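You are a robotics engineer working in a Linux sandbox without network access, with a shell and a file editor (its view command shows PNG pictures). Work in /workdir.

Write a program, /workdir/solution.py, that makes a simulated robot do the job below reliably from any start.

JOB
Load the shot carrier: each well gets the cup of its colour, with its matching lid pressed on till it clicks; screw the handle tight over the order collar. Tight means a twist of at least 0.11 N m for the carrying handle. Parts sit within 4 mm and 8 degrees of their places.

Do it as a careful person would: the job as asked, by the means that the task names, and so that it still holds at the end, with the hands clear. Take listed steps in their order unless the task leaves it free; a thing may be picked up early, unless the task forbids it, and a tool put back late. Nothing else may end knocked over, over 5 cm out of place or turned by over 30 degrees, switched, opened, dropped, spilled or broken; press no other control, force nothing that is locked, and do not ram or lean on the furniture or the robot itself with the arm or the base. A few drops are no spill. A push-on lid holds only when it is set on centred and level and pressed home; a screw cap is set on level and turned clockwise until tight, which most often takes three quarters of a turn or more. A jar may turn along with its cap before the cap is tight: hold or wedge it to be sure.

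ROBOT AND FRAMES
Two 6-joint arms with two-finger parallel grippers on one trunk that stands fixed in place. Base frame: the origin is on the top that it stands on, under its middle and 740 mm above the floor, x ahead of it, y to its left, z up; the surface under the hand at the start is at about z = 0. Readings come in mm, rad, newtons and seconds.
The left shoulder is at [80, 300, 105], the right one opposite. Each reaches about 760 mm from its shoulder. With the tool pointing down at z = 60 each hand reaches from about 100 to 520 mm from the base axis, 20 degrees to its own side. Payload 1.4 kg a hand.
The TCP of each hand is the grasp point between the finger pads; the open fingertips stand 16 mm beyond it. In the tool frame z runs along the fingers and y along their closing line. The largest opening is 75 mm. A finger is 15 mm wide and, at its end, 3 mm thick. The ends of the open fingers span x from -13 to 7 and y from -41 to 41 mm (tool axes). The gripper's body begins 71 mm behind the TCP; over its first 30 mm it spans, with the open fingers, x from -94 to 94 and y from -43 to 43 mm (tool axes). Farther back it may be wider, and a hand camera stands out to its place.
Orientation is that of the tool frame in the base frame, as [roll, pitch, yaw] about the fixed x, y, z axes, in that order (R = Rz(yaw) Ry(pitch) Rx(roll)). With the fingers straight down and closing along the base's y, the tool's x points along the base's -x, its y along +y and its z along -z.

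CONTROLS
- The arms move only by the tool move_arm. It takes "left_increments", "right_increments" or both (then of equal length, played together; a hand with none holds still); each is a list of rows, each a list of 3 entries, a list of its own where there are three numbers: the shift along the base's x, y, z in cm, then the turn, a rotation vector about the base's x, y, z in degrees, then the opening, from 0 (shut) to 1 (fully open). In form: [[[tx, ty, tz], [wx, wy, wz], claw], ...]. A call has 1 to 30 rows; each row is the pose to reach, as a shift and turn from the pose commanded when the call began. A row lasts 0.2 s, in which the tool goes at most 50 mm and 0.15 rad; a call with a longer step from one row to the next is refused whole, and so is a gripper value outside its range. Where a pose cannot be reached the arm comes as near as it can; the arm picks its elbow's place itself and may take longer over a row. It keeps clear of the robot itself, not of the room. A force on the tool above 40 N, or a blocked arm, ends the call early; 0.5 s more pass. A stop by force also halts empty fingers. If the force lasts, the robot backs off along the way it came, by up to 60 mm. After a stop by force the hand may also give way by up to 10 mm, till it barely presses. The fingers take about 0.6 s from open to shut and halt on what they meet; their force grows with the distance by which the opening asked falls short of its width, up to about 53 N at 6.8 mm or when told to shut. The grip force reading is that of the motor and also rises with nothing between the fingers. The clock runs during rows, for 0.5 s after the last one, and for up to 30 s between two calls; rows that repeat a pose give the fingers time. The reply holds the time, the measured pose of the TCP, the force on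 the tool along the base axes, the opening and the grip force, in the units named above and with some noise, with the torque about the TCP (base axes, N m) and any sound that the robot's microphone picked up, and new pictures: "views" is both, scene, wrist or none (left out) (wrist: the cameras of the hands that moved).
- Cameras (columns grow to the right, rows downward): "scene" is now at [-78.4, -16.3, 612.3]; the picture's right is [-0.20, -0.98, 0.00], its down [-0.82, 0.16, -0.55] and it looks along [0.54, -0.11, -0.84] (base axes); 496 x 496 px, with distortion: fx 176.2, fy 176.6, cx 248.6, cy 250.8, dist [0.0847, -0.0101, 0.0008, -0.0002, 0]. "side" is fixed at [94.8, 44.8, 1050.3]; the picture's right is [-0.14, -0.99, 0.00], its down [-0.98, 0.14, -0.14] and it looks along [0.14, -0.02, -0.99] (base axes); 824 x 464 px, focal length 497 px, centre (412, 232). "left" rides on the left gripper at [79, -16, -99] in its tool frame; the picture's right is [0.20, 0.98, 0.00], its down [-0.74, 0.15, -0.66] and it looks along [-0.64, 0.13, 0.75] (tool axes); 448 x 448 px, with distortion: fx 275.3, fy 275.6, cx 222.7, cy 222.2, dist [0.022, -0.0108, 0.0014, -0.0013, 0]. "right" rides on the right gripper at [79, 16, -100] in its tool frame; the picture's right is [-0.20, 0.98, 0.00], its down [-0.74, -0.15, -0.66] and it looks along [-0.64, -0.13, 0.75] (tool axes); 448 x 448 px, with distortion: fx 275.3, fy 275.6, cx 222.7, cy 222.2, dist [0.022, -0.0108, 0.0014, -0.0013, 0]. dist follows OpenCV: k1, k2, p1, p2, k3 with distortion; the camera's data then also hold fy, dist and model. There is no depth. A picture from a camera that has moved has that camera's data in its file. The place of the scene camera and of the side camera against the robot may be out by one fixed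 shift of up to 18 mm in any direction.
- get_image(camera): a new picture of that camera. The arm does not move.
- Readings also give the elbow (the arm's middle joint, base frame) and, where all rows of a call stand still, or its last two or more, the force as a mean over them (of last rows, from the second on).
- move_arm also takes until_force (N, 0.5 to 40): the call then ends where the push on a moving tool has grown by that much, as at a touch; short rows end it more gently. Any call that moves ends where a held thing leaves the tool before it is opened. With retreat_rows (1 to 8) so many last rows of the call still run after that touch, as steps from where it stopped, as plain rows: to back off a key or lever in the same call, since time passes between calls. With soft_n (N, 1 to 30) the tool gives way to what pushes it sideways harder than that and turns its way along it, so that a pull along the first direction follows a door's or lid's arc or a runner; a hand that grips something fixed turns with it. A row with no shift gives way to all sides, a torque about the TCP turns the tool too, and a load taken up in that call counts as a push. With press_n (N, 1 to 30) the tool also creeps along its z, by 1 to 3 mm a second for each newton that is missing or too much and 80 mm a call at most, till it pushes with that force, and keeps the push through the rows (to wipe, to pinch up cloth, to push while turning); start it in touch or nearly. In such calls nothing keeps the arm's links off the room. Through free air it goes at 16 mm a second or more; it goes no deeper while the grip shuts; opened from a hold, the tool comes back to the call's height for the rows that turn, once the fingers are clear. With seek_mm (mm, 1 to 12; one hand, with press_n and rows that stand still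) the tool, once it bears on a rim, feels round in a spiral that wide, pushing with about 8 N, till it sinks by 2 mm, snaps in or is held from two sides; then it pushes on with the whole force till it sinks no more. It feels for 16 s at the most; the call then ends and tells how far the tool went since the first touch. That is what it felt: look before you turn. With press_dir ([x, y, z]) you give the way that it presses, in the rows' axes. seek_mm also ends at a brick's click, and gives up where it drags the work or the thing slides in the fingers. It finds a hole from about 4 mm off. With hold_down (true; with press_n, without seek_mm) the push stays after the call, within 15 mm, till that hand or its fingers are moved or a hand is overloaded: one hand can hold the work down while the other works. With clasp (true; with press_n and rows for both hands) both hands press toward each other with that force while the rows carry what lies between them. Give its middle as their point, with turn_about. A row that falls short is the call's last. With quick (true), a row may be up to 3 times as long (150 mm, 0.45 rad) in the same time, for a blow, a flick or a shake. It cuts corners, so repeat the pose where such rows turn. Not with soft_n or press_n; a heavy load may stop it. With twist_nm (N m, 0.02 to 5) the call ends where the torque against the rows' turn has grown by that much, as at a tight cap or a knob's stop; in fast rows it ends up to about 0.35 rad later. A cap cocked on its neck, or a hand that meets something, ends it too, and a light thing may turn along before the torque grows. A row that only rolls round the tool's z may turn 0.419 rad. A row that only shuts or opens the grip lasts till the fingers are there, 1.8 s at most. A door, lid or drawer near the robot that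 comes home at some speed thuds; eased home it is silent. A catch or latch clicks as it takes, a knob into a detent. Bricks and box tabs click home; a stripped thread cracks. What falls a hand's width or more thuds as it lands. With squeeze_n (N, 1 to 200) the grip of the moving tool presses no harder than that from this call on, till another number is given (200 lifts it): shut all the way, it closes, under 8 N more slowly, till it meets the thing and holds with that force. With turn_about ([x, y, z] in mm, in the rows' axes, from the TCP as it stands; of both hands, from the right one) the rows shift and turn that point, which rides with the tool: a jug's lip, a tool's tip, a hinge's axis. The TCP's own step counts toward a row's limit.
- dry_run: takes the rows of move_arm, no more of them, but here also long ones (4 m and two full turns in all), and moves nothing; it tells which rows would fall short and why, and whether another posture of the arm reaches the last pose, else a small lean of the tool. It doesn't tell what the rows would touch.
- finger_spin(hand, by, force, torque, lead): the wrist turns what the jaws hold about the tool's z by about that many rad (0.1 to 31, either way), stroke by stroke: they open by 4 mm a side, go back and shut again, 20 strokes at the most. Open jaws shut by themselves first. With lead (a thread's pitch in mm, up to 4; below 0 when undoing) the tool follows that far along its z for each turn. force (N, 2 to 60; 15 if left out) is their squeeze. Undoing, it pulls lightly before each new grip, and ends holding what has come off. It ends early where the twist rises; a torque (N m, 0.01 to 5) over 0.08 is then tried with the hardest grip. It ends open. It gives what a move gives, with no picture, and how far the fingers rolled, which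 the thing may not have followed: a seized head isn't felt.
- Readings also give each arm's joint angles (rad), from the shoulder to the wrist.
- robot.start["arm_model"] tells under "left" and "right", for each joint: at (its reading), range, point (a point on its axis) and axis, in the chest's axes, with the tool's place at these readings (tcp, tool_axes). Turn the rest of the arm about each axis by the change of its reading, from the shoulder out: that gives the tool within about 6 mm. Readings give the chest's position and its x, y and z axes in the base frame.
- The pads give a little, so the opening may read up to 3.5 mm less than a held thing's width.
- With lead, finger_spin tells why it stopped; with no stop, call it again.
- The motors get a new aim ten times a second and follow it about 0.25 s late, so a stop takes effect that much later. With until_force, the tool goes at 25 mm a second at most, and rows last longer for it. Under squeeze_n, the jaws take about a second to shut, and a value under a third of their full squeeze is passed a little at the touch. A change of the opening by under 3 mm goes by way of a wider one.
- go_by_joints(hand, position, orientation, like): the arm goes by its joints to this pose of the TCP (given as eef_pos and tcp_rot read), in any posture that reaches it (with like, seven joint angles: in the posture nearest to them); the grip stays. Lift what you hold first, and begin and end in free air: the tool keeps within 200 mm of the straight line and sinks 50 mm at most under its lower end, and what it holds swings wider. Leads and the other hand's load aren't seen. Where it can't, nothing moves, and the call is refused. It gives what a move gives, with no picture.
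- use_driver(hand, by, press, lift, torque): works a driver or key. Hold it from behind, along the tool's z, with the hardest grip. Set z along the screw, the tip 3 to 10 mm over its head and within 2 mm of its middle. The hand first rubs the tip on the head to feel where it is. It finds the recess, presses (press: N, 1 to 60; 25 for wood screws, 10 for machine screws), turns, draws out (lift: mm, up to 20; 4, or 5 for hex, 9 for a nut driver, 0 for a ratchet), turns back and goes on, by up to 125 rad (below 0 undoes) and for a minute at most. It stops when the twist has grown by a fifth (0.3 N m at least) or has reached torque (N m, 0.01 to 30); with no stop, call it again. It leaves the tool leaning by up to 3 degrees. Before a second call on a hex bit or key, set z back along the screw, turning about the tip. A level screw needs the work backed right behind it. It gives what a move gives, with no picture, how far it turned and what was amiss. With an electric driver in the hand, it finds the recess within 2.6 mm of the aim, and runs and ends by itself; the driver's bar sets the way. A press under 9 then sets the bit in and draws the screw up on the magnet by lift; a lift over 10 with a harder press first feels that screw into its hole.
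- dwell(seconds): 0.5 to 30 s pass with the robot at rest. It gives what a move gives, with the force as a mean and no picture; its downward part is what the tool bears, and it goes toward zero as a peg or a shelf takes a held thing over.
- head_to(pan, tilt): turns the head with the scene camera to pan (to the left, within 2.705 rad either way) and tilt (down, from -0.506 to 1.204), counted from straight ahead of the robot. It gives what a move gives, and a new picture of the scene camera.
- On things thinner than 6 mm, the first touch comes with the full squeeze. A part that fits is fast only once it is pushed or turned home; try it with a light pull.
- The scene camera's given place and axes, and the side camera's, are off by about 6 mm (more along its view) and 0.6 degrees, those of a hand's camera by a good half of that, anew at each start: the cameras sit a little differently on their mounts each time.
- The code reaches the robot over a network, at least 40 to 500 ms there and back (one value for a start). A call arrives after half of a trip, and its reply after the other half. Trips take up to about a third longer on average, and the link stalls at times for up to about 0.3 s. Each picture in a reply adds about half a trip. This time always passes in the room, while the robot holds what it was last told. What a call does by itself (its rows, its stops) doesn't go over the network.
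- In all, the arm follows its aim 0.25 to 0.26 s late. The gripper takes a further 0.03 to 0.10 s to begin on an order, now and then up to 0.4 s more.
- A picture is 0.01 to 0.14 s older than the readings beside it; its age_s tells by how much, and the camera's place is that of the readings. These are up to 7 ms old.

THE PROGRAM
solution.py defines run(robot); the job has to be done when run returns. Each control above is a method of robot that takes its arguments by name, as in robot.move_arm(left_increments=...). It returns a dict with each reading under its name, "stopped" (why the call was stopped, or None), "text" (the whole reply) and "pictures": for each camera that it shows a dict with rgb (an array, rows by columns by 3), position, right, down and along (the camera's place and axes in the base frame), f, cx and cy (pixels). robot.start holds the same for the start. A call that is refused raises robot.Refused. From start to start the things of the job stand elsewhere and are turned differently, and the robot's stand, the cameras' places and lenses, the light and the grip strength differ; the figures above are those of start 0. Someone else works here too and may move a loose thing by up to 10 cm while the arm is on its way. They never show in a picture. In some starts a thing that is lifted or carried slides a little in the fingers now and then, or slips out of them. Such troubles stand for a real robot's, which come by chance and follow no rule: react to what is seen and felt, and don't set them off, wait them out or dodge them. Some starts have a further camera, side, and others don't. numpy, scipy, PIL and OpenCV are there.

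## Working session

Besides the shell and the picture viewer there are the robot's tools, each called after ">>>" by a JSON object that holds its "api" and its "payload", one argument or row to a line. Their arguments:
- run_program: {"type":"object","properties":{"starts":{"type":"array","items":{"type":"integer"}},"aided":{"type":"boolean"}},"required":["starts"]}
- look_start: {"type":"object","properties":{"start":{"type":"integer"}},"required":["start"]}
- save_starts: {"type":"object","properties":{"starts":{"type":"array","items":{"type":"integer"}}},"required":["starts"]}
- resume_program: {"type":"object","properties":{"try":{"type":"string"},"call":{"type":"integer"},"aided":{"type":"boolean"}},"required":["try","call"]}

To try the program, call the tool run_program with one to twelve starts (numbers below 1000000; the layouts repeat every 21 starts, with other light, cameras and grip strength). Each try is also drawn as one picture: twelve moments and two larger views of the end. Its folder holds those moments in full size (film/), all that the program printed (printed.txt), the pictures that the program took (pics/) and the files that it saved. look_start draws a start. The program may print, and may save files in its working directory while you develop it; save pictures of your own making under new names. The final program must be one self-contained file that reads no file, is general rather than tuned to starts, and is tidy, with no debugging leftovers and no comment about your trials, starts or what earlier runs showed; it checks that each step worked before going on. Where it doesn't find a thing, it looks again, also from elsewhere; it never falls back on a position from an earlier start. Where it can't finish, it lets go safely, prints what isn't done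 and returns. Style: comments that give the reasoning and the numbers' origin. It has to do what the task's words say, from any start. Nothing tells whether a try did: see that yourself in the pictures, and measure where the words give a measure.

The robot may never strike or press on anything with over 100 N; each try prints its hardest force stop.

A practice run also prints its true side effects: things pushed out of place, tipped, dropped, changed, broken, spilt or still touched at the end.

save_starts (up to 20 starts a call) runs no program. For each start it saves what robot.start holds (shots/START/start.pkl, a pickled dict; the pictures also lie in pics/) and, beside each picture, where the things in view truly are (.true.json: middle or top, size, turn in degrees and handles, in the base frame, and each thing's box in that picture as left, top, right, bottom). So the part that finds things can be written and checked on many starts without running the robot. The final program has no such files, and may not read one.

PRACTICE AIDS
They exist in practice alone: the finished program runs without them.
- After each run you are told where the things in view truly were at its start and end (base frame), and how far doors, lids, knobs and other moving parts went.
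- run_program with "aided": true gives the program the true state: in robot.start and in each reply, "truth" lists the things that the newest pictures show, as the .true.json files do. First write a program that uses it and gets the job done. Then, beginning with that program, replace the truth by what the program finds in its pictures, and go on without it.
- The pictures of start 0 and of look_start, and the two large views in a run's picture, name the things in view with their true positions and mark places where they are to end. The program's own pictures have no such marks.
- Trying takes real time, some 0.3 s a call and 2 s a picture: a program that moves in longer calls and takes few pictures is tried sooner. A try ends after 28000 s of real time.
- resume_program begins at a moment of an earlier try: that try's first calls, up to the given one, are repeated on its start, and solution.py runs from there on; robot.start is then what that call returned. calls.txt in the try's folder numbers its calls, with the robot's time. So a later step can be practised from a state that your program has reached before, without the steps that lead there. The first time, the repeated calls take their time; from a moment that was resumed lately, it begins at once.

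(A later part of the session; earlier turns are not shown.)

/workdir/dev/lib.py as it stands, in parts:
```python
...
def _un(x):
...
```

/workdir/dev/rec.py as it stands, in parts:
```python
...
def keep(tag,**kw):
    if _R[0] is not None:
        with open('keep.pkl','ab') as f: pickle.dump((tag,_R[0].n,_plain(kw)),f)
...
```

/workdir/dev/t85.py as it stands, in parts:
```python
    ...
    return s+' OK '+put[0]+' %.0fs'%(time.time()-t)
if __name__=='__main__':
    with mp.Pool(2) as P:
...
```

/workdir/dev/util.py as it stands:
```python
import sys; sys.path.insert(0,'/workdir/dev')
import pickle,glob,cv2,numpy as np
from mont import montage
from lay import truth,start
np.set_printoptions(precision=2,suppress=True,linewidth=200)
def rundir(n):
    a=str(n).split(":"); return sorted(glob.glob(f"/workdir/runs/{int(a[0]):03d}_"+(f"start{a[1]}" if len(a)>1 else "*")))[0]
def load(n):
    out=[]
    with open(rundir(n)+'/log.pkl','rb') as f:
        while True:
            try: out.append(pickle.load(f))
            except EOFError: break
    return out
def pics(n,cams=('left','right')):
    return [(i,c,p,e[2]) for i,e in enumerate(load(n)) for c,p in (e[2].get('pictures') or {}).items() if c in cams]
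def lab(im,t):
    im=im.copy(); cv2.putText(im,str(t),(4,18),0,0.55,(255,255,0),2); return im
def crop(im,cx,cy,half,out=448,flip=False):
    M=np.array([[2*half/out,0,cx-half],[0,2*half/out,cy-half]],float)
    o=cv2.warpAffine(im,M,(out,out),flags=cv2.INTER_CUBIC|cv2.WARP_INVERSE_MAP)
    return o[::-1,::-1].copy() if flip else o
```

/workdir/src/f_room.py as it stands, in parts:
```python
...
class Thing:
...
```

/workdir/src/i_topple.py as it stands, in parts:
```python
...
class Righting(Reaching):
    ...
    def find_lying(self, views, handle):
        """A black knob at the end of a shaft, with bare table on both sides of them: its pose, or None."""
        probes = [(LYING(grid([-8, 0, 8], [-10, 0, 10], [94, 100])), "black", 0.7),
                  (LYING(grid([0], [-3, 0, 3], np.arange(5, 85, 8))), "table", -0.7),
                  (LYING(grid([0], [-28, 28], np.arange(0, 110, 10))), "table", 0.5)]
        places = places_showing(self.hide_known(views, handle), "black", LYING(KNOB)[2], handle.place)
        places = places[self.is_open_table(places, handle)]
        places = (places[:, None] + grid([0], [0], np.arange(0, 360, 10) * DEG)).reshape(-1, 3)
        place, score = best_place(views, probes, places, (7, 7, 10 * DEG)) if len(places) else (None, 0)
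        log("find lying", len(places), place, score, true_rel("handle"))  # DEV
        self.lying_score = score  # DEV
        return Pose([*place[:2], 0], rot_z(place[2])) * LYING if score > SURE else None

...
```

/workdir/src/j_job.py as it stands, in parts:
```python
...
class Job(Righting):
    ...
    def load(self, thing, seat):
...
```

```bash
cd /workdir/dev; sed -n 30,60p lib.py; cat > t86.py <<'EOF'
from lib import *
import multiprocessing as mp, os, time, lib
def recs(f):
    with open(f,'rb') as fh:
        while True:
            try: yield pickle.load(fh)
            except Exception: return
def one(f):
    out=[]
    for tag,n,kw in recs(f):
        if (tag=='seek' and kw['name']=='handle' and '/050' not in f) or tag=='find lying' or (tag=='survey' and '/045' in f):
            try:
                k=lib._un(kw); job=k['job']; job.__class__=Job; h=job.things.get('handle') or Thing('handle',None,[0,0,0])
                if len(out)>5 or not k['views']: continue
                t=time.time(); l=job.find_lying(k['views'],h); out.append(f"{tag[:4]}{len(k['views'])}:{job.lying_score:.2f}")
            except Exception as e: out.append(repr(e)[:60])
    return f.split('/')[-2]+' '+' '.join(out) if out else None
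if __name__=='__main__':
    fs=[f for f in sorted(glob.glob('/workdir/runs/*/keep.pkl')) if int(f.split('/')[-2][:3])>=27]
    with mp.Pool(2) as P:
        for r in P.imap(one,fs):
            if r: print(r,flush=True)
EOF
time python3 t86.py
```

```text
        if x[0]=='Solid': return Solid(*x[1])
        if x[0]=='View':
            v=View.__new__(View); vars(v).update({k:_un(w) for k,w in x[1].items()}); v.rgb=cv2.imdecode(v.rgb,1).astype(np.float32)/np.float32(0.6); v.hidden=np.unpackbits(v.hidden).reshape(v.rgb.shape[:2]).astype(np.float32); v.maps={}; return v
        if x[0]=='Obj':
            c=globals()[x[1]]; o=c.__new__(c); vars(o).update(_un(x[2])); return o
    if isinstance(x,dict): return {k:_un(v) for k,v in x.items()}
    if isinstance(x,list): return [_un(v) for v in x]
    return x
def kept(run,tags=None,lo=0,hi=1e9):
    out=[]
    with open(rundir(run)+'/keep.pkl','rb') as f:
        while True:
            try: tag,n,kw=pickle.load(f)
            except EOFError: break
            if (tags is None or tag in tags) and lo<=n<=hi: out.append(_types.SimpleNamespace(tag=tag,n=n,**_un(kw)))
    return out
def cached(kind,test=lambda run,tag,n:True):
    for run,tag,n,kw in pickle.load(open(f'/workdir/out/cache_{kind}.pkl','rb')):
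        if test(run,tag,n): yield _types.SimpleNamespace(run=run,tag=tag,n=n,**_un(kw))
def sequences(kind,part=0,parts=1):
    cur=[]; i=0
    for k in cached(kind):
        if k.tag=='locate' and k.span==15:
            if cur and i%parts==part: yield cur
            cur=[]; i+=1
        cur.append(k)
    if cur and i%parts==part: yield cur
027_start106 AttributeError("'NoneType' object has no attribute 'truth'") AttributeError("'NoneType' object has no attribute 'truth'")
027_start109 AttributeError("'NoneType' object has no attribute 'truth'") AttributeError("'NoneType' object has no attribute 'truth'") AttributeError("'NoneType' object has no attribute 'truth'") AttributeError("'NoneType' object has no attribute 'truth'") AttributeError("'NoneType' object has no attribute 'truth'") AttributeError("'NoneType' object has no attribute 'truth'")
027_start111 AttributeError("'NoneType' object has no attribute 'truth'")
027_start113 AttributeError("'NoneType' object has no attribute 'truth'")
027_start114 AttributeError("'NoneType' object has no attribute 'truth'")
027_start115 AttributeError("'NoneType' object has no attribute 'truth'") AttributeError("'NoneType' object has no attribute 'truth'") AttributeError("'NoneType' object has no attribute 'truth'") AttributeError("'NoneType' object has no attribute 'truth'") AttributeError("'NoneType' object has no attribute 'truth'")
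028_start120 AttributeError("'NoneType' object has no attribute 'truth'")
028_start122 AttributeError("'NoneType' object has no attribute 'truth'")
028_start123 AttributeError("'NoneType' object has no attribute 'truth'")
028_start124 AttributeError("'NoneType' object has no attribute 'truth'")
028_start125 AttributeError("'NoneType' object has no attribute 'truth'")
028_start127 AttributeError("'NoneType' object has no attribute 'truth'")
029_start127 AttributeError("'NoneType' object has no attribute 'truth'")
029_start148 AttributeError("'NoneType' object has no attribute 'truth'")
029_start169 AttributeError("'NoneType' object has no attribute 'truth'")
029_start43 AttributeError("'NoneType' object has no attribute 'truth'")
029_start64 AttributeError("'NoneType' object has no attribute 'truth'")
033_start132 AttributeError("'NoneType' object has no attribute 'truth'")
033_start134 AttributeError("'NoneType' object has no attribute 'truth'")
033_start135 AttributeError("'NoneType' object has no attribute 'truth'")
033_start136 AttributeError("'NoneType' object has no attribute 'truth'")
033_start141 AttributeError("'NoneType' object has no attribute 'truth'")
033_start190 AttributeError("'NoneType' object has no attribute 'truth'") AttributeError("'NoneType' object has no attribute 'truth'") AttributeError("'NoneType' object has no attribute 'truth'") AttributeError("'NoneType' object has no attribute 'truth'") AttributeError("'NoneType' object has no attribute 'truth'") AttributeError("'NoneType' object has no attribute 'truth'")
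034_start143 AttributeError("'NoneType' object has no attribute 'truth'")
034_start146 AttributeError("'NoneType' object has no attribute 'truth'")
034_start149 AttributeError("'NoneType' object has no attribute 'truth'")
034_start153 AttributeError("'NoneType' object has no attribute 'truth'")
034_start155 AttributeError("'NoneType' object has no attribute 'truth'") AttributeError("'NoneType' object has no attribute 'truth'")
034_start157 AttributeError("'NoneType' object has no attribute 'truth'")
034_start190 AttributeError("'NoneType' object has no attribute 'truth'") AttributeError("'NoneType' object has no attribute 'truth'")
034_start211 AttributeError("'NoneType' object has no attribute 'truth'")
034_start232 AttributeError("'NoneType' object has no attribute 'truth'")
044_start1007 AttributeError("'NoneType' object has no attribute 'truth'")
045_start1007 AttributeError("'NoneType' object has no attribute 'truth'") AttributeError("'NoneType' object has no attribute 'truth'")
045_start1010 AttributeError("'NoneType' object has no attribute 'truth'")
045_start2002 AttributeError("'NoneType' object has no attribute 'truth'")
045_start2009 AttributeError("'NoneType' object has no attribute 'truth'")
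045_start2035 AttributeError("'NoneType' object has no attribute 'truth'") AttributeError("'NoneType' object has no attribute 'truth'")
045_start2048 AttributeError("'NoneType' object has no attribute 'truth'")
045_start2055 AttributeError("'NoneType' object has no attribute 'truth'") AttributeError("'NoneType' object has no attribute 'truth'")
045_start2071 AttributeError("'NoneType' object has no attribute 'truth'")
045_start2110 AttributeError("'NoneType' object has no attribute 'truth'") AttributeError("'NoneType' object has no attribute 'truth'")
045_start2113 AttributeError("'NoneType' object has no attribute 'truth'")
045_start2127 AttributeError("'NoneType' object has no attribute 'truth'") AttributeError("'NoneType' object has no attribute 'truth'")
045_start2134 AttributeError("'NoneType' object has no attribute 'truth'")
046_start2014 AttributeError("'NoneType' object has no attribute 'truth'")
046_start2015 AttributeError("'NoneType' object has no attribute 'truth'")
049_start3010 AttributeError("'NoneType' object has no attribute 'truth'") AttributeError("'NoneType' object has no attribute 'truth'") AttributeError("'NoneType' object has no attribute 'truth'")
049_start3021 AttributeError("'NoneType' object has no attribute 'truth'") AttributeError("'NoneType' object has no attribute 'truth'") AttributeError("'NoneType' object has no attribute 'truth'")
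050_start3010 AttributeError("'NoneType' object has no attribute 'truth'") AttributeError("'NoneType' object has no attribute 'truth'") AttributeError("'NoneType' object has no attribute 'truth'") AttributeError("'NoneType' object has no attribute 'truth'") AttributeError("'NoneType' object has no attribute 'truth'") AttributeError("'NoneType' object has no attribute 'truth'")
050_start3015 AttributeError("'NoneType' object has no attribute 'truth'") AttributeError("'NoneType' object has no attribute 'truth'") AttributeError("'NoneType' object has no attribute 'truth'") AttributeError("'NoneType' object has no attribute 'truth'") AttributeError("'NoneType' object has no attribute 'truth'") AttributeError("'NoneType' object has no attribute 'truth'")
050_start3021 AttributeError("'NoneType' object has no attribute 'truth'") AttributeError("'NoneType' object has no attribute 'truth'") AttributeError("'NoneType' object has no attribute 'truth'") AttributeError("'NoneType' object has no attribute 'truth'") AttributeError("'NoneType' object has no attribute 'truth'") AttributeError("'NoneType' object has no attribute 'truth'")
real	3m20.016s
user	6m2.499s
sys	0m11.167s
```

```bash
cd /workdir/dev; sed -i 's/^def recs/lib.true_rel=lambda n:None\ndef recs/' t86.py; time python3 t86.py | sed 's/_start/:/' | paste -sd';' | cut -c1-5000
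```

```text
027:106 seek3:0.74 seek3:0.78;027:109 seek3:0.74 seek3:0.94 seek3:0.77 seek3:0.88 seek3:0.81 seek3:0.95;027:111 seek3:0.78;027:113 seek3:0.83;027:114 seek3:0.78;027:115 seek1:0.91 seek3:0.89 seek3:0.89 seek3:0.90 seek3:0.73;028:120 seek3:0.88;028:122 seek3:0.90;028:123 seek3:0.95;028:124 seek3:0.88;028:125 seek3:0.77;028:127 seek3:0.82;029:127 seek3:0.78;029:148 seek3:0.66;029:169 seek3:0.71;029:43 seek3:0.77;029:64 seek3:0.76;033:132 seek3:0.66;033:134 seek3:0.80;033:135 seek3:0.76;033:136 seek3:0.73;033:141 seek3:0.89;033:190 seek3:0.75 seek3:0.70 seek3:0.85 seek3:0.76 seek3:1.06 seek3:1.05;034:143 seek3:0.92;034:146 seek3:0.76;034:149 seek3:0.72;034:153 seek3:0.69;034:155 seek2:0.94 seek4:0.81;034:157 seek3:0.72;034:190 seek3:0.87 seek3:0.66;034:211 seek2:0.93;034:232 seek2:0.91;044:1007 seek3:0.76;045:1007 surv23:0.78 seek3:0.76;045:1010 surv23:0.75;045:2002 surv22:0.81;045:2009 surv23:0.77;045:2035 surv23:0.83 seek3:0.89;045:2048 surv23:0.82;045:2055 surv23:0.88 seek3:0.97;045:2071 surv23:0.87;045:2110 surv23:0.77 seek3:0.72;045:2113 surv23:0.88;045:2127 surv23:0.85 seek3:0.64;045:2134 surv23:0.87;046:2014 seek3:0.92;046:2015 seek3:0.76;049:3010 find3:1.06 find3:1.08 find3:1.07;049:3021 find3:1.09 find3:1.08 find3:1.09;050:3010 find12:1.07 find3:1.08 find12:1.07 find3:1.08 find12:1.06 find3:1.08;050:3015 find12:1.03 find3:1.09 find12:1.09 find3:1.09 find12:1.07 find3:1.09;050:3021 find12:1.06 find3:1.09 find12:1.01 find3:1.09 find12:1.06 find3:1.09
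real	3m18.289s
user	5m55.579s
sys	0m10.526s
```

```bash
cd /workdir; ls; md5sum solution.py runs/048_start3012/solution.py; wc -l src/*.py; cat src/i_topple.py
```

```text
dev
out
pics
runs
shots
solution.py
src
src_027
src_035
src_047
src_048
start0
183fc1d2932cfb2fbd1b16fa0123ab65  solution.py
183fc1d2932cfb2fbd1b16fa0123ab65  runs/048_start3012/solution.py
   118 src/a_head.py
    57 src/b_kin.py
    42 src/c_parts.py
   257 src/d_vision.py
   204 src/e_arm.py
   180 src/f_room.py
   147 src/g_find.py
   273 src/h_survey.py
   273 src/i_hands.py
   135 src/i_reach.py
   103 src/i_topple.py
   217 src/j_job.py
    18 src/z_run.py
  2024 total
# ---------------------------------------------------------------------------- a toppled handle

# A handle that lies with its knob over the origin and its foot toward -x.  The knob stands out 5.3 mm
# farther than the foot, 90 mm from it, so the axis slopes by 3.4 degrees.
KNOB = HOLDS["handle"].height * UP
LYING = Pose(16 * UP, rot_y(86.6 * DEG)) * Pose(-KNOB)
# Holds on the knob, as the hand's yaw and tilt from the handle.  It is too light to swing down between
# the pads, so the hand has to turn it upright: from leaning a little backward till it is nearly level, or
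# from leaning forward to leaning backward.  The plain holds only serve to lay it down elsewhere.
RIGHTING_HOLDS = np.r_[grid([0], [60, 70, 75, 80]), grid([180], [-65, -60, -55, -50, -45])] * DEG
PLAIN_HOLDS = np.r_[grid([0], [90, 100, 110, 120, 130]), grid([180], [-110, -100, -90, -80, -70])] * DEG


def fit_lying(view, handle, lying, span):
    """Fit a lying handle whose knob is within about `span` of where it was."""
    return best_fit(fit_outline(view, handle.solids, lying, (span, span, 2), np.array([0, 0, span]) * DEG, pivot=KNOB,
                                start=lying.shifted(shift)) for shift in grid(*[[-span / 2, 0, span / 2]] * 2, [0]))


def knob_pose(lying, hold):
    """The tool's pose that has this hold on a lying handle, with the fingertips at least 2 mm above the table."""
    return (lying * hold).raised(max(0, 2 - tip_height(lying * hold)))


class Righting(Reaching):
    """Stands the handle up again, which may topple where it slips out of the fingers."""

    def find_lying(self, views, handle):
        """A black knob at the end of a shaft, with bare table on both sides of them: its pose, or None."""
        probes = [(LYING(grid([-8, 0, 8], [-10, 0, 10], [94, 100])), "black", 0.7),
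                  (LYING(grid([0], [-3, 0, 3], np.arange(5, 85, 8))), "table", -0.7),
                  (LYING(grid([0], [-28, 28], np.arange(0, 110, 10))), "table", 0.5)]
        places = places_showing(self.hide_known(views, handle), "black", LYING(KNOB)[2], handle.place)
        places = places[self.is_open_table(places, handle)]
        places = (places[:, None] + grid([0], [0], np.arange(0, 360, 10) * DEG)).reshape(-1, 3)
        place, score = best_place(views, probes, places, (7, 7, 10 * DEG)) if len(places) else (None, 0)
        log("find lying", len(places), place, score, true_rel("handle"))  # DEV
        self.lying_score = score  # DEV
        return Pose([*place[:2], 0], rot_z(place[2])) * LYING if score > SURE else None

    def room_for(self, arm, lying, hold):
        """The room that an arm has with this hold on a lying handle; 0.01 rad to a joint's limit count as 1 mm."""
        gap = self.obstacles(arm, later=True)
        path = [arm.joints_for(knob_pose(lying, hold).raised(height)) for height in (0, 40)]
        margin = 100 * min(map(joint_margin, path))
        return min(margin, *(gap(arm_balls(arm, joints, 56)) for joints in path)) if margin > 2 else 0

    def best_hold(self, handle, lying, angles):
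        holds = [hold_pose(handle, np.zeros(3), yaw, tilt) for yaw, tilt in angles]
        return max(((self.room_for(arm, lying, hold), arm, hold) for arm in self.arms.values() for hold in holds),
                   key=lambda choice: choice[0])

    def pick_lying(self, arm, handle, lying, hold):
        log("pick lying", arm.hand, np.array(yaw_and_tilt(hold.R)) / DEG)  # DEV
        self.park(self.other(arm))
        self.travel(arm, knob_pose(lying, hold).raised(40))
        arm.opening = 56
        for height, span in ((40, 10), (32, 3), (0, 3)):
            arm.settle(knob_pose(lying, hold).raised(height))
            fit = fit_lying(arm.look(), handle, lying, span)
            log("lying", fit.share, fit.count, fit.pose(KNOB) - lying(KNOB), rotvec(fit.pose.R @ lying.R.T)[2] / DEG)  # DEV
            if fit.share < least_share(handle) or fit.count < 25:
                raise Failed("the handle does not lie where it was")
            lying = fit.pose
        self.shut(arm, handle, lying * Pose(R=rot_z(yaw_and_tilt(hold.R)[0])))
        self.rise(arm)

    def lay_elsewhere(self, handle, lying):
        """Lay the handle where an arm has room to stand it up; returns how it then lies."""
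        room, arm, hold = self.best_hold(handle, lying, PLAIN_HOLDS)
        spots = self.free_spots(handle)
        for spot, yaw in itertools.product(spots, np.arange(0, 360, 30) * DEG) if room > 1 else ():
            there = Pose(spot, rot_z(yaw)) * LYING
            if (norm(spots - there.p).min() < 22 and self.room_for(arm, there, hold) > 10
                    and self.best_hold(handle, there, RIGHTING_HOLDS)[0] > 15):
                self.pick_lying(arm, handle, lying, hold)
                self.travel(arm, knob_pose(there, hold).raised(40))
                arm.settle(knob_pose(there, hold))
                arm.set_opening(56)
                arm.held, handle.place = None, spot
                self.rise(arm)
                return there
        raise Failed("no arm can take the handle where it lies")

    def stand_up(self, handle, lying):
        self.things.pop(handle.name, None)  # the room's map holds upright things only
        if self.best_hold(handle, lying, RIGHTING_HOLDS)[0] < 4:
            lying = self.lay_elsewhere(handle, lying)
        _, arm, hold = self.best_hold(handle, lying, RIGHTING_HOLDS)
        self.pick_lying(arm, handle, lying, hold)
        self.things[handle.name] = handle
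        self.free_hand(arm)

    def seek(self, thing):
        """Look for a thing; a handle that a second, close look also shows lying is stood up."""
        lying = thing.kind == "handle" and self.find_lying(self.close_views(thing.place, 32) + self.wide_views(), thing)
        lying = lying and self.find_lying(self.close_views(lying(KNOB / 2), 32), thing)
        if lying:
            self.stand_up(thing, lying)
        else:
            super().seek(thing)
```

```bash
cd /workdir/dev; cat t86.py; echo ------; cat x11.py; echo ------; cat ed.py; echo -----; cat build.py; echo ----; cat tp
```

```text
from lib import *
import multiprocessing as mp, os, time, lib
lib.true_rel=lambda n:None
def recs(f):
    with open(f,'rb') as fh:
        while True:
            try: yield pickle.load(fh)
            except Exception: return
def one(f):
    out=[]
    for tag,n,kw in recs(f):
        if (tag=='seek' and kw['name']=='handle' and '/050' not in f) or tag=='find lying' or (tag=='survey' and '/045' in f):
            try:
                k=lib._un(kw); job=k['job']; job.__class__=Job; h=job.things.get('handle') or Thing('handle',None,[0,0,0])
                if len(out)>5 or not k['views']: continue
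                t=time.time(); l=job.find_lying(k['views'],h); out.append(f"{tag[:4]}{len(k['views'])}:{job.lying_score:.2f}")
            except Exception as e: out.append(repr(e)[:60])
    return f.split('/')[-2]+' '+' '.join(out) if out else None
if __name__=='__main__':
    fs=[f for f in sorted(glob.glob('/workdir/runs/*/keep.pkl')) if int(f.split('/')[-2][:3])>=27]
    with mp.Pool(2) as P:
        for r in P.imap(one,fs):
            if r: print(r,flush=True)
------
_insert=Job.insert; _n=[0]
def insert(job,arm,seat,yaw):
    h=arm.held
    if h.kind=='handle' and _n[0]<3:
        _n[0]+=1
        def room(s): return min([norm(s-t.place)-t.radius for t in job.loose_things()]+[norm(s-job.carrier.p)-79]+[norm((s-a.base)[:2])-90 for a in job.arms.values()]+[-job.leaflet.inverse()(s)[0]])
        spot=next(s for s in job.free_spots(h) if room(s)>125 and norm((s-arm.base)[:2])<400)
        goal=Pose(spot,rot_z(job.bearing(arm,spot)))*arm.grip.inverse(); job.travel(arm,goal.raised(25))
        for k in range(12):
            d=(_n[0]*130+job.carrier.p[0]*7+30*k)*DEG; P=Pose(goal.p+10*UP,rot(22*DEG*heading(d))@goal.R)
            if joint_margin(arm.joints_for(P))>0.03: break
        arm.glide(P); arm.set_opening(70); arm.stay(5); log('TOPPLED'); raise Failed('test topple')
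    return _insert(job,arm,seat,yaw)
Job.insert=insert
------
import glob
def sub(name,old,new,count=1):
    p=glob.glob(f'/workdir/src/{name}*.py')[0]; s=open(p).read()
    assert s.count(old)>=1,('missing',name,old)
    assert count!=1 or s.count(old)==1,('many',name,old)
    open(p,'w').write(s.replace(old,new))
def between(name,a,b,new):
    p=glob.glob(f'/workdir/src/{name}*.py')[0]; s=open(p).read()
    i=s.index(a); j=s.index(b,i+1) if b else len(s)
    open(p,'w').write(s[:i]+new+s[j:])
-----
import glob,sys,re
src=''.join(open(f).read() for f in sorted(glob.glob('/workdir/src/*.py')))
if 'final' in sys.argv:
    src=''.join(l for l in src.splitlines(True) if not l.rstrip().endswith('# DEV')).rstrip()+'\n'
else:
    src+='\n'+open('/workdir/dev/rec.py').read()
    for f in sys.argv[1:]: src+='\n'+open('/workdir/dev/'+f).read()
compile(src,'s','exec'); open('/workdir/solution.py','w').write(src); print(len(src.splitlines()),'lines')
----
#!/bin/bash
./o $1 "settle|screw|carrier|line up|snap" | awk '/==/{p=0;print} /TOPPLED/{p=1} p' | cut -c1-${2:-140}
```

```bash
cd /workdir; cat src/a_head.py src/c_parts.py src/g_find.py
```

```text
"""Load the shot carrier in the leaflet's order: collar, cups, lids, handle.

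Lengths are mm, angles rad, forces N.  The working frame has the table top at z = 0.

The arms' readings are some degrees off and their joints stick, while the collar and the
handle leave about 1 mm of play on the stud.  So each arm first calibrates itself on the
carrier, every pick and every placing is aimed with the hand's own camera, and every fine
move ends in a small dying shake that frees the joints from their friction.
"""
import copy
import functools
import itertools
from collections import namedtuple

import cv2
import numpy as np
from scipy.spatial.distance import cdist
from scipy.spatial.transform import Rotation

DEG, TURN = np.pi / 180, 2 * np.pi
UP = np.array([0.0, 0.0, 1.0])


class Failed(Exception):
    """A step did not work; the message says what was seen or felt."""


# ---------------------------------------------------------------------------- geometry

def rot(vector):
    return Rotation.from_rotvec(vector).as_matrix()


def rotvec(matrix):
    return Rotation.from_matrix(matrix).as_rotvec()


def rot_x(a):
    c, s = np.cos(a), np.sin(a)
    return np.array([[1, 0, 0], [0, c, -s], [0, s, c]])


def rot_y(a):
    c, s = np.cos(a), np.sin(a)
    return np.array([[c, 0, s], [0, 1, 0], [-s, 0, c]])


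def rot_z(a):
    c, s = np.cos(a), np.sin(a)
    return np.array([[c, -s, 0], [s, c, 0], [0, 0, 1]])


def norm(v):
    return np.linalg.norm(v, axis=-1)


def unit(v):
    return v / (norm(v)[..., None] + 1e-12)


def wrap(angle):
    return (angle + np.pi) % (2 * np.pi) - np.pi


def heading(angle):
    return np.array([np.cos(angle), np.sin(angle), 0.0])


def turn_between(a, b):
    """The shortest rotation that takes the unit vector a to b."""
    return rot(unit(np.cross(a, b)) * np.arccos(np.clip(a @ b, -1, 1)))


def circle(radius, z, count, first=0.0, last=360.0):
    """Points on a level arc; its ends are given in degrees."""
    a = (first + (last - first) * (np.arange(count) + 0.5) / count) * DEG
    return np.c_[radius * np.cos(a), radius * np.sin(a), np.full(count, float(z))]


class Pose:
    """A rigid transform: position p and rotation R."""

    def __init__(self, p=(0, 0, 0), R=np.eye(3)):
        self.p, self.R = np.array(p, float), R

    def __mul__(self, other):
        return Pose(self.p + self.R @ other.p, self.R @ other.R)

    def __call__(self, points):
        return np.asarray(points, float) @ self.R.T + self.p

    def inverse(self):
        return Pose(-self.R.T @ self.p, self.R.T)

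    def shifted(self, shift):
        return Pose(self.p + shift, self.R)

    def raised(self, height):
        return self.shifted(height * UP)

    def toward(self, other, share):
        return Pose(self.p + share * (other.p - self.p), rot(share * rotvec(other.R @ self.R.T)) @ self.R)

    def lean(self):
        """Angle between its z axis and the vertical."""
        return np.arccos(np.clip(self.R[2, 2], -1, 1))


def tool_axes(yaw, tilt):
    """Jaws level, the camera looking toward yaw, the fingers pointing forward of straight down by tilt."""
    return rot_z(yaw) @ rot_y(np.pi - tilt)


def yaw_and_tilt(R):
    yaw = np.arctan2(-R[0, 1], R[1, 1])
    return yaw, np.arctan2(R[:, 2] @ heading(yaw), -R[2, 2])


# ---------------------------------------------------------------------------- the parts

# Every part is a stack of upright cylinders about its foot.  The sizes were measured by fitting
# these outlines to pictures from many sides.  `stuff` names the look of the surface: edges of
# "shiny", "pale" and "clear" stuff have no fixed colour, "plain" stuff only hides what lies
# behind it, and beside "murky" stuff no edge is trusted at all.
Solid = namedtuple("Solid", "stuff radius bottom top bore x y taper", defaults=(0.0, 0.0, 0.0, 0.0))

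COLOURS = ("red", "green", "yellow", "blue")
DECK, WELL_TOP, STUD_TOP, WELL_CIRCLE = 16.0, 32.0, 49.0, 50.0
CUP_HEIGHT, DRINK_LEVEL, LID_HEIGHT, COLLAR_HEIGHT, HANDLE_HEIGHT = 51.7, 42.8, 10.8, 19.6, 104.0
LID_SEAT = 44.0  # a closed lid's skirt ends this far above its cup's foot


def part_solids(kind, colour=None):
    if kind == "cup":
        return [Solid(colour, 22.6, DRINK_LEVEL - 0.05, DRINK_LEVEL), Solid("clear", 22.6, 0.5, DRINK_LEVEL - 0.05, taper=0.078),
                Solid("shiny", 25.06, 50.05, CUP_HEIGHT, 23.4)]
    if kind == "lid":
        return [Solid(colour, 27.66, 0, LID_HEIGHT)]
    if kind == "collar":
        return [Solid("shiny", 13.85, 0, COLLAR_HEIGHT, 5.24), Solid("plain", 5.24, 0, COLLAR_HEIGHT - 0.05)]
    if kind == "handle":
        return [Solid("black", 15.8, 89.9, HANDLE_HEIGHT), Solid("shiny", 6.0, 17.6, 89.9),
                Solid("pale", 10.6, 17.55, 17.6), Solid("shiny", 10.5, 0.2, 17.55)]
    return [Solid("white", 28.0, 0, 5.0), Solid("murky", 4.0, 5.0, 20.0)]


def carrier_solids(wells):
    """The empty carrier; wells maps each colour to its well's middle in the carrier's frame."""
    solids = [Solid("black", 78.9, 0, DECK - 2), Solid("black", 77.0, DECK - 2, DECK), Solid("murky", 4.5, DECK, STUD_TOP)]
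    for colour, (x, y, _) in wells.items():
        solids += [Solid(colour, 26.25, DECK, WELL_TOP - 2, 21.75, x, y),
                   Solid(colour, 26.25, WELL_TOP - 2, WELL_TOP, 22.9, x, y)]
    return solids


def moved_solids(solids, shift):
    return [s._replace(x=s.x + shift[0], y=s.y + shift[1], bottom=s.bottom + shift[2], top=s.top + shift[2])
            for s in solids]


# ---------------------------------------------------------------------------- finding things

SEEN, SURE = 0.5, 0.78  # scores of a part's probes; a clear sight of it gives about 1


def grid(*axes):
    return np.stack(np.meshgrid(*axes, indexing="ij"), -1).reshape(-1, len(axes)).astype(float)


def disc(radius, z):
    return np.vstack([circle(0.35 * radius, z, 4), circle(0.7 * radius, z, 8), circle(radius, z, 14)])


def agreement(views, probes, places):
    """How well a thing at each place (x, y, yaw) explains the pictures.

    A probe is (points of the thing, a stuff, a weight): the weight counts as far as they show that stuff.
    """
    scores = []
    for some in np.array_split(places, len(places) // 4000 + 1):
        score = np.zeros(len(some))
        for points, stuff, weight in probes:
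            flat = (some[:, :1] + 1j * some[:, 1:2]) + np.exp(1j * some[:, 2:]) * (points[:, 0] + 1j * points[:, 1])
            spots = np.stack([flat.real, flat.imag, np.broadcast_to(points[:, 2], flat.shape)], -1)
            shown, seen = 0, 0
            for view in views:
                pixels = view.project(spots)
                visible = 1 - sample(view.hidden, pixels)
                shown = shown + (sample(view.like(stuff), pixels) * visible).mean(1)
                seen = seen + visible.mean(1)
            # The last term discounts what only one of many views shows.
            score += weight * shown / (np.maximum(seen, 0.35) + 0.1 * min(len(views), 4))
        scores.append(score)
    return np.concatenate(scores)


def best_place(views, probes, places, steps):
    """The best of these places, refined from the steps between them down to an eighth; and its score."""
    for _ in range(4):
        leaders = places[np.argsort(-agreement(views, probes, places))[:6]]
        steps = np.array(steps) / 2
        places = (leaders[:, None] + grid(*[[-s, 0, s] if s else [0] for s in steps])).reshape(-1, 3)
    scores = agreement(views, probes, places)
    return places[scores.argmax()], scores.max()


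def find_leaflet(views, near=None):
    """The leaning sheet: paper along its edges, bare table before it, no paper beside it.  Near a known pose, more finely."""
    def sheet(ups, sides):
        up, side = grid(ups, sides).T
        return np.c_[up * np.cos(LEAFLET_SLOPE), side, up * np.sin(LEAFLET_SLOPE)]

    across, upward = np.linspace(-195, 195, 14), np.linspace(15, 270, 7)
    places = grid(np.arange(150, 800, 20), np.arange(-500, 501, 20), np.arange(-110, 111, 5) * DEG)
    stages = [(18, (20, 20, 5 * DEG)), (6, (16, 16, 3 * DEG))]
    if near:
        places, stages = np.r_[near.p[:2], rotvec(near.R)[2]][None], [stages[1], (3, (8, 8, 2 * DEG))]
    for band, steps in stages:
        inside, outside = LEAFLET_HALF - band, LEAFLET_HALF + band
        probes = [(sheet([band], across), "paper", 1), (sheet([band], across), "table", -0.5),
                  (grid([-1.5 * band], across, [0]), "table", 1), (sheet([100, 200], across), "table", -1),
                  (sheet(upward, [-inside, inside]), "paper", 1), (sheet(upward, [-outside, outside]), "paper", -1)]
        place, score = best_place(views, probes, places, steps)
        places = place[None]
    return Pose([*place[:2], 0], rot_z(place[2])), score


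def well_probes(middle, colour, top=None):
    """An empty well is a ring of its colour; a filled one shows a disc of it, at the height `top`."""
    if top:
        return [(disc(21, top) + middle * [1, 1, 0], colour, 1 / 3)]
    return [(circle(24, WELL_TOP - 7, 12) + middle * [1, 1, 0], colour, 1 / 3),
            (circle(6, WELL_TOP - 7, 4) + middle * [1, 1, 0], colour, -1 / 3)]


def find_carrier(view, wells, near=None, tops=()):
    """The black disc with three coloured rings: its pose, its wells (found if none are given) and a score of about 1."""
    middle, span = ([400, 0, 0], 450) if near is None else (near * [1, 1, 0], 130)
    places = middle + grid(np.arange(-span, span, 8), np.arange(-span, span, 8), [0])
    plate = [(disc(72, DECK), "table", -1), (disc(72, DECK), "black", 1), (circle(98, DECK / 2, 16), "black", -1)]
    plate += [(disc(66, WELL_TOP), colour, 1) for colour in COLOURS]
    places = places[np.argsort(-agreement([view], plate, places))[:40]]
    places = (places[:, None] + grid([-2, 2], [-2, 2], np.arange(0, 360, 6) * DEG)).reshape(-1, 3)
    if not wells:
        middles = [WELL_CIRCLE * heading(angle * DEG) + DECK * UP for angle in (0, 120, 240)]
        rings = [{colour: agreement([view], well_probes(m, colour), places) for colour in COLOURS} for m in middles]
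        order = max(itertools.permutations(COLOURS, 3), key=lambda o: sum(r[c] for r, c in zip(rings, o)).max())
        wells = dict(zip(order, middles))
    probes = [probe for colour, m in wells.items() for probe in well_probes(m, colour, dict(tops).get(colour))]
    place, score = best_place([view], probes, places, (4, 4, 6 * DEG))
    return Pose([*place[:2], 0], rot_z(place[2])), wells, score


def part_probes(thing):
    """The top of a part shows its stuff, and what lies round it does not."""
    stuff, z, inner, outer = {"cup": (thing.colour, DRINK_LEVEL, 19, 28), "lid": (thing.colour, LID_HEIGHT - 4, 25, 34),
                              "collar": ("white", COLLAR_HEIGHT - 2, 11, 21), "stand": ("white", 4, 24, 32),
                              "handle": ("black", HANDLE_HEIGHT - 8, 14, 27)}[thing.kind]
    return [(disc(inner, z), stuff, 1), (circle(outer, z, 16), stuff, -0.8), (circle(outer + 8, z, 12), "table", 0.2)]


def any_shows(views, thing, place):
    """Whether a view has the thing's outline at about this place; a shadow or a printed picture has under 0.4 of it."""
    fits = (fit_outline(view, thing.solids, Pose(place), (8, 8, 2), 0) for view in views)
    return any(fit.share > 0.5 and fit.count > 48 for fit in fits)


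def places_showing(views, stuff, height, last):
    """The places, 7 mm apart, over which some view shows a stuff at this height; and the last known one."""
    spots = [view.on_level(2 * np.argwhere((view.like(stuff) - view.hidden)[::2, ::2] > 0.6)[:, ::-1], height) for view in views]
    return np.unique((np.vstack(spots + [last]) * [1, 1, 0] / 7).round(), axis=0) * 7


def find_part(views, thing, allowed):
    """The best place for a part among those that show its stuff and pass the test `allowed`; and its score.

    Of doubtful places that score about alike, one that has the part's outline goes first.
    """
    probes = part_probes(thing)
    top, stuff, _ = probes[0]
    places = places_showing(views, stuff, top[0, 2], thing.place)
    places = places[allowed(places)]
    if not len(places):
        return thing.place, 0.0
    places, choices = places[np.argsort(-agreement(views, probes, places))], []
    while len(places) and len(choices) < 15:
        place, score = best_place(views, probes, places[:6], (7, 7, 0))
        choices.append((place, score))
        if score < 0.6 * choices[0][1]:
            break
        if score > SURE or any_shows(views, thing, place):
            return place, score
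        places = places[norm(places - place) > 35]
    return choices[0]


def hide_solids(view, solids, pose):
    for s in solids:
        view.hide(pose(np.vstack([circle(s.radius + 1, z, 16) for z in (s.bottom, s.top)]) + [s.x, s.y, 0]))


def hide_arm(view, arm):
    for *centre, radius in arm_balls(arm, arm.joints, arm.width):
        if (centre - view.pose.p) @ view.pose.R[:, 2] > 2 * radius:
            view.hide(centre + circle(0.85 * radius + 4, 0, 10) @ view.pose.R.T)
```

```bash
cd /workdir; cat src/h_survey.py src/z_run.py
```

```text
# ---------------------------------------------------------------------------- looking round

class Survey(Room):
    """Fills the room with what the cameras show, and keeps it up to date."""

    def __init__(self, robot):
        super().__init__({hand: Arm(robot, hand) for hand in SIDE})
        self.robot = robot
        self.table = learn_table(robot.start["pictures"]["scene"])

    def bearing(self, arm, place):
        x, y, _ = place - arm.base
        return np.arctan2(y, x)

    def go_to_first(self, arm, poses, margin=25):
        """Travel to the first of these poses that is ahead of the mast, within reach and well above everything."""
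        gap = self.obstacles(arm, tall=True)
        for pose in poses:
            joints = arm.joints_for(pose)
            if pose.p[0] > 40 and joint_margin(joints) > 0.04 and gap(arm_balls(arm, joints, WIDE)) > margin:
                try:
                    arm.follow(self.route(arm, pose, effort=3))
                except Failed:
                    continue
                return pose
        return None

    def rise(self, arm):
        """Straight up until the fingers are above everything, leaning the hand as far as that takes; empty fingers open."""
        height = max([HANDLE_HEIGHT] + [t.place[2] + t.height for t in self.things.values()]) + 50
        for lean in range(0, 50, 5) if arm.pose.p[2] < height - 5 else ():
            pose = Pose([*arm.pose.p[:2], height], arm.pose.R @ rot_y(-lean * DEG))
            if min(joint_margin(arm.joints_for(arm.aim().toward(pose, share))) - 0.1 * share for share in (0.2, 0.5, 1)) > 0:
                arm.glide(pose)
                break
        if arm.width < WIDE - 2 and not arm.held:
            arm.set_opening(WIDE)

    def park(self, arm):
        """Fold the arm up, as far to its own side as the wall lets it."""
        foot = arm_base(arm.hand) * [1, 1, 0]
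        poses = [Pose(foot + radius * heading(bearing) + 170 * UP, tool_axes(bearing, 15 * DEG))
                 for bearing in SIDE[arm.hand] * DEG * np.array([30, 15, 0, -15, -30, -45]) for radius in (200, 160)]
        if min(norm(pose.p - arm.pose.p) for pose in poses) > 12:
            self.go_to_first(arm, poses)
        arm.parked = arm.joints

    def hide_robot(self, view, arms):
        for arm in arms:
            hide_arm(view, arm)
        for x, y, radius, top in self.fixtures()[1:]:  # the mast leans away from the table and hides none of it
            hide_solids(view, [Solid("plain", radius + 4, 0, top)], Pose([x, y, 0]))
        return view

    def scene_view(self):
        picture = self.robot.get_image(camera="scene")["pictures"]["scene"]
        return self.hide_robot(View(picture, self.table), self.arms.values())

    def hand_view(self, arm):
        return self.hide_robot(arm.look(), [self.other(arm)])

    def view_poses(self, arm, place, turn, tilt, height=150):
        """Poses from which the camera has a place in the clear half of its picture, the nearest to the wish first."""
        for less, more, higher in sorted(itertools.product((0, 0.3, 0.6, 1), range(0, 41, 8), {150 - height, 0, 40, 90}),
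                                         key=lambda c: 40 * c[0] + c[1] + abs(c[2]) / 3):
            lean = (tilt + more) * DEG
            if lean < 52 * DEG:
                axes = tool_axes(self.bearing(arm, place) + (1 - less) * turn * DEG, lean)
                eye = axes @ arm.mount.p + height * UP + higher * UP
                ray = axes @ rot_y(-21 * DEG) @ UP
                yield Pose(place * [1, 1, 0] - (eye - ray * (eye[2] - DECK) / ray[2]) * [1, 1, 0] + (height + higher) * UP, axes)

    def look_at(self, arm, place, turn=0, tilt=0, height=150):
        """A view of a place, or None if the arm cannot get one."""
        return self.go_to_first(arm, self.view_poses(arm, place, turn, tilt, height)) and self.hand_view(arm)

    def calibrate(self, arm):
        """Fit the arm's errors to the carrier, seen in postures that differ in every joint; returns views of all the table."""
        views, seen = [], []
        solids = carrier_solids(self.wells)
        for turn, tilt in ((0, 12), (45, 0), (50, 28), (0, 34), (-50, 28), (-45, 0), (0, -8)):
            view = self.look_at(arm, self.carrier.p, turn, tilt)
            if view is None:
                continue
            views.append(view)
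            rough = find_carrier(view, self.wells, self.carrier.p)[0]
            fit = fit_outline(view, solids, rough, 30, 5 * DEG, (9, 6, 4, 3, 2, 2))
            log("calibration view", arm.hand, turn, tilt, fit.share, fit.count, (fit.pose.p - self.carrier.p).round(1))  # DEV
            if fit.share > 0.6 and fit.count > 150 and (not seen or norm(fit.pose.p - self.carrier.p) < 25):
                seen.append((view.joints, self.carrier, view.pose.inverse() * fit.pose))
                arm.calibrate(seen)
        if len(seen) < 3:
            return []
        views += self.sweep(arm)
        for _ in range(2):  # the camera's place and its turn depend on each other
            arm.locate_camera(views)
            arm.calibrate(seen)
        log("calibrated", arm.hand, arm.left_over.round(1), (arm.error / ERROR_SD).round(2))  # DEV
        for view in views:
            view.pose = arm.pose_at(view.joints) * arm.mount
        return views

    def sweep(self, arm):
        """Pictures of the table all round an arm."""
        foot = arm_base(arm.hand) * [1, 1, 0]
        views = []
        for bearing in SIDE[arm.hand] * DEG * np.array([-65, -35, -5, 25]):
            pose = self.go_to_first(arm, [Pose(foot + radius * heading(bearing) + 180 * UP, tool_axes(bearing, tilt * DEG))
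                                          for radius, tilt in ((215, 10), (215, 17), (160, 20))])
            if pose:
                views.append(self.hand_view(arm))
        return views

    def is_open_table(self, places, thing):
        """Which of these places a thing could stand at."""
        x, y, _ = self.leaflet.inverse()(places).T
        free = (x < LEAFLET_TO_WALL) & ((x < 0) | (np.abs(y) > LEAFLET_HALF))
        reach = np.min([norm((places - a.base)[:, :2]) for a in self.arms.values()], axis=0)
        free &= (reach > (90 if thing.kind == "handle" else 70)) & (reach < 880)  # an arm's foot is as black as the knob
        free &= (places[:, 0] > -20) & (norm(places - self.carrier.p) > 70 + thing.radius)
        for *middle, radius, _ in self.fixtures():
            free &= norm(places[:, :2] - middle) > radius + 10
        for t in self.things.values():
            if t is not thing:
                free &= norm((places - t.place)[:, :2]) > 0.7 * (t.radius + thing.radius)
        return free

    def hide_known(self, views, but=None):
        """Mask the carrier and the known things, so that they are not taken for the one that is sought."""
        for view in views:
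            hide_solids(view, self.loaded_solids(but), self.carrier)
            for thing in self.loose_things():
                if thing is not but:
                    hide_solids(view, thing.solids, Pose(thing.place))
        return views

    def identify(self, views, wanted):
        """Enter the wanted things that the views show, the surest first; return the scores of all."""
        def search(thing):
            return find_part(views, thing, lambda places: self.is_open_table(places, thing))

        self.hide_known(views)
        found, scores = {t: search(t) for t in wanted}, {}
        while found:
            thing = max(found, key=lambda t: found[t][1])
            thing.place, scores[thing] = found.pop(thing)
            log("found", thing.name, thing.place.round(), round(scores[thing], 2), true_miss(self, thing.name, thing.place))  # DEV
            if scores[thing] > SEEN:
                self.things[thing.name] = thing
                self.hide_known(views)
                found.update({t: search(t) for t in found if t.colour == thing.colour})
        return scores

    def close_views(self, place, height):
        """Views of a place and 10 cm round it from three sides, by the nearer arm as far as it can.

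        A view in which the robot stands before or behind a thing of this height does not count.
        """
        def is_new(eye):
            return all(unit(eye - place) @ unit(view.pose.p - place) < np.cos(15 * DEG) for view in views)

        def count():
            return sum(sample(view.hidden, view.project(place + disc(20, height))[None]).mean() < 0.3 for view in views)

        views = []
        for arm in sorted(self.arms.values(), key=lambda a: norm(a.base - place)):
            if count() < 2:
                self.park(self.other(arm))
                for turn in (45, 0, -45, 90, -90):
                    poses = (pose for pose in self.view_poses(arm, place, turn, 0, 180) if is_new(pose(arm.mount.p)))
                    if count() < 3 and self.go_to_first(arm, poses):
                        views.append(self.hand_view(arm))
        return views

    def wide_views(self):
        views = []
        for arm in self.arms.values():
            self.park(self.other(arm))
            views += self.sweep(arm)
            self.park(arm)
        return views + [self.scene_view()]

    def seek(self, thing):
        """Look for a thing round its last place, then all over the table; only a close look counts."""
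        def allowed(places):
            return self.is_open_table(places, thing) & np.all([norm(places - p) > 30 for p in refuted], axis=0)

        wide, refuted = [], []
        for _ in range(4):
            close = self.hide_known(self.close_views(thing.place, thing.height), thing)
            place, score = find_part(close, thing, lambda p: self.is_open_table(p, thing) & (norm(p - thing.place) < 140))
            log("seek", thing.name, len(wide), len(close), place.round(), score, true_miss(self, thing.name, place))  # DEV
            keep("seek", views=close, job=self, name=thing.name)  # DEV
            if score > SEEN and any_shows(close, thing, place):
                thing.place, self.things[thing.name] = place, thing
                return
            refuted.append(thing.place)
            wide = (wide or self.hide_known(self.wide_views(), thing)) + close
            place, score = find_part(wide, thing, allowed)
            log("seek wide", place.round(), score, true_miss(self, thing.name, place))  # DEV
            if score < SEEN / 2:
                break
            thing.place = place
        thing.place = refuted[0]
        raise Failed(f"the {thing.name} is nowhere to be seen")

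    def strays(self, view, target):
        """The loose things that a view shows near the target, away from where they were."""
        def is_stray(thing):
            def allowed(places):
                moved = norm(places - thing.place)
                return (moved > 25) & (moved < 120) & (norm(places - target.place) < 130) & self.is_open_table(places, thing)
            place, score = find_part([view], thing, allowed)
            return score > 0.7 and any_shows([view], thing, place)

        self.hide_known([view])
        return [t for t in self.loose_things() if t is not target and is_stray(t)]

    def spot_leaflet(self):
        """Find the leaflet, which marks the wall.  It scores about 2.4, or 1.5 behind an arm; other things score under 1."""
        pan, tilt = self.robot.start["head pan, tilt"]
        views = []
        for turn in (0.5, -0.5, 0):
            views.append(self.scene_view())
            self.leaflet, score = find_leaflet(views)
            log("leaflet", self.leaflet.p, score)  # DEV
            if score > 1.7:
                return
            self.robot.head_to(pan=pan + turn, tilt=tilt)
        if score < 1:
            raise Failed("the leaflet is nowhere to be seen")

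    def spot_carrier(self):
        """The carrier's pose and wells as the head sees them, or else the hands."""
        carrier, wells, score = find_carrier(self.scene_view(), self.wells)
        log("carrier", carrier.p, score)  # DEV
        if score < SEEN:
            carrier, wells, score = max((find_carrier(view, self.wells) for view in self.wide_views()), key=lambda f: f[2])
            log("carrier search", carrier.p, score)  # DEV
        if score < SEEN:
            raise Failed("the carrier is nowhere to be seen")
        return carrier, wells

    def look_round(self):
        for arm in self.arms.values():
            self.rise(arm)
        self.spot_leaflet()
        for arm in self.arms.values():
            self.park(arm)
        self.carrier, self.wells = self.spot_carrier()
        views = []
        for arm in self.arms.values():
            for _ in range(3):
                own = self.calibrate(arm)
                self.park(arm)
                carrier, _ = self.spot_carrier()
                if own and norm(carrier.p - self.carrier.p) < 12:
                    break
                log("carrier moved", carrier.p, self.carrier.p, len(own))  # DEV
                self.carrier = carrier  # the landmark was moved meanwhile
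            else:
                raise Failed(f"the {arm.hand} camera does not see the carrier well")
            views += own
        self.leaflet, _ = find_leaflet(views, self.leaflet)
        views.append(self.scene_view())
        wanted = [Thing(kind, colour, np.zeros(3)) for kind in ("cup", "lid") for colour in COLOURS]
        wanted += [Thing(kind, None, np.zeros(3)) for kind in ("collar", "handle", "stand")]
        keep("survey", views=views, job=self)  # DEV
        for thing, score in self.identify(views, wanted).items():
            if score < SURE and self.belongs(thing):
                self.seek(thing)


def run(robot):
    robot = Rec(robot)  # DEV
    job, loaded = Job(robot), []
    try:
        job.look_round()
        for name, seat in job.seats().items():
            job.load(job.things[name], seat)
            loaded.append(name)
        twists = job.things["handle"].twists
        print(f"The carrier is loaded: each lid clicked, and the handle took {twists[-1] - np.median(twists):.2f} N m.")
        log("DONE")  # DEV
    except (Failed, robot.Refused) as error:
        parts = ["collar", *(f"{colour} {kind}" for kind in ("cup", "lid") for colour in job.wells or ["any"]), "handle"]
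        print(f"Stopped: {error}.  Not loaded: {', '.join(name for name in parts if name not in loaded)}.")
        log("STOPPED", error)  # DEV
    finally:
        for arm in job.arms.values():
            job.withdraw(arm)
```

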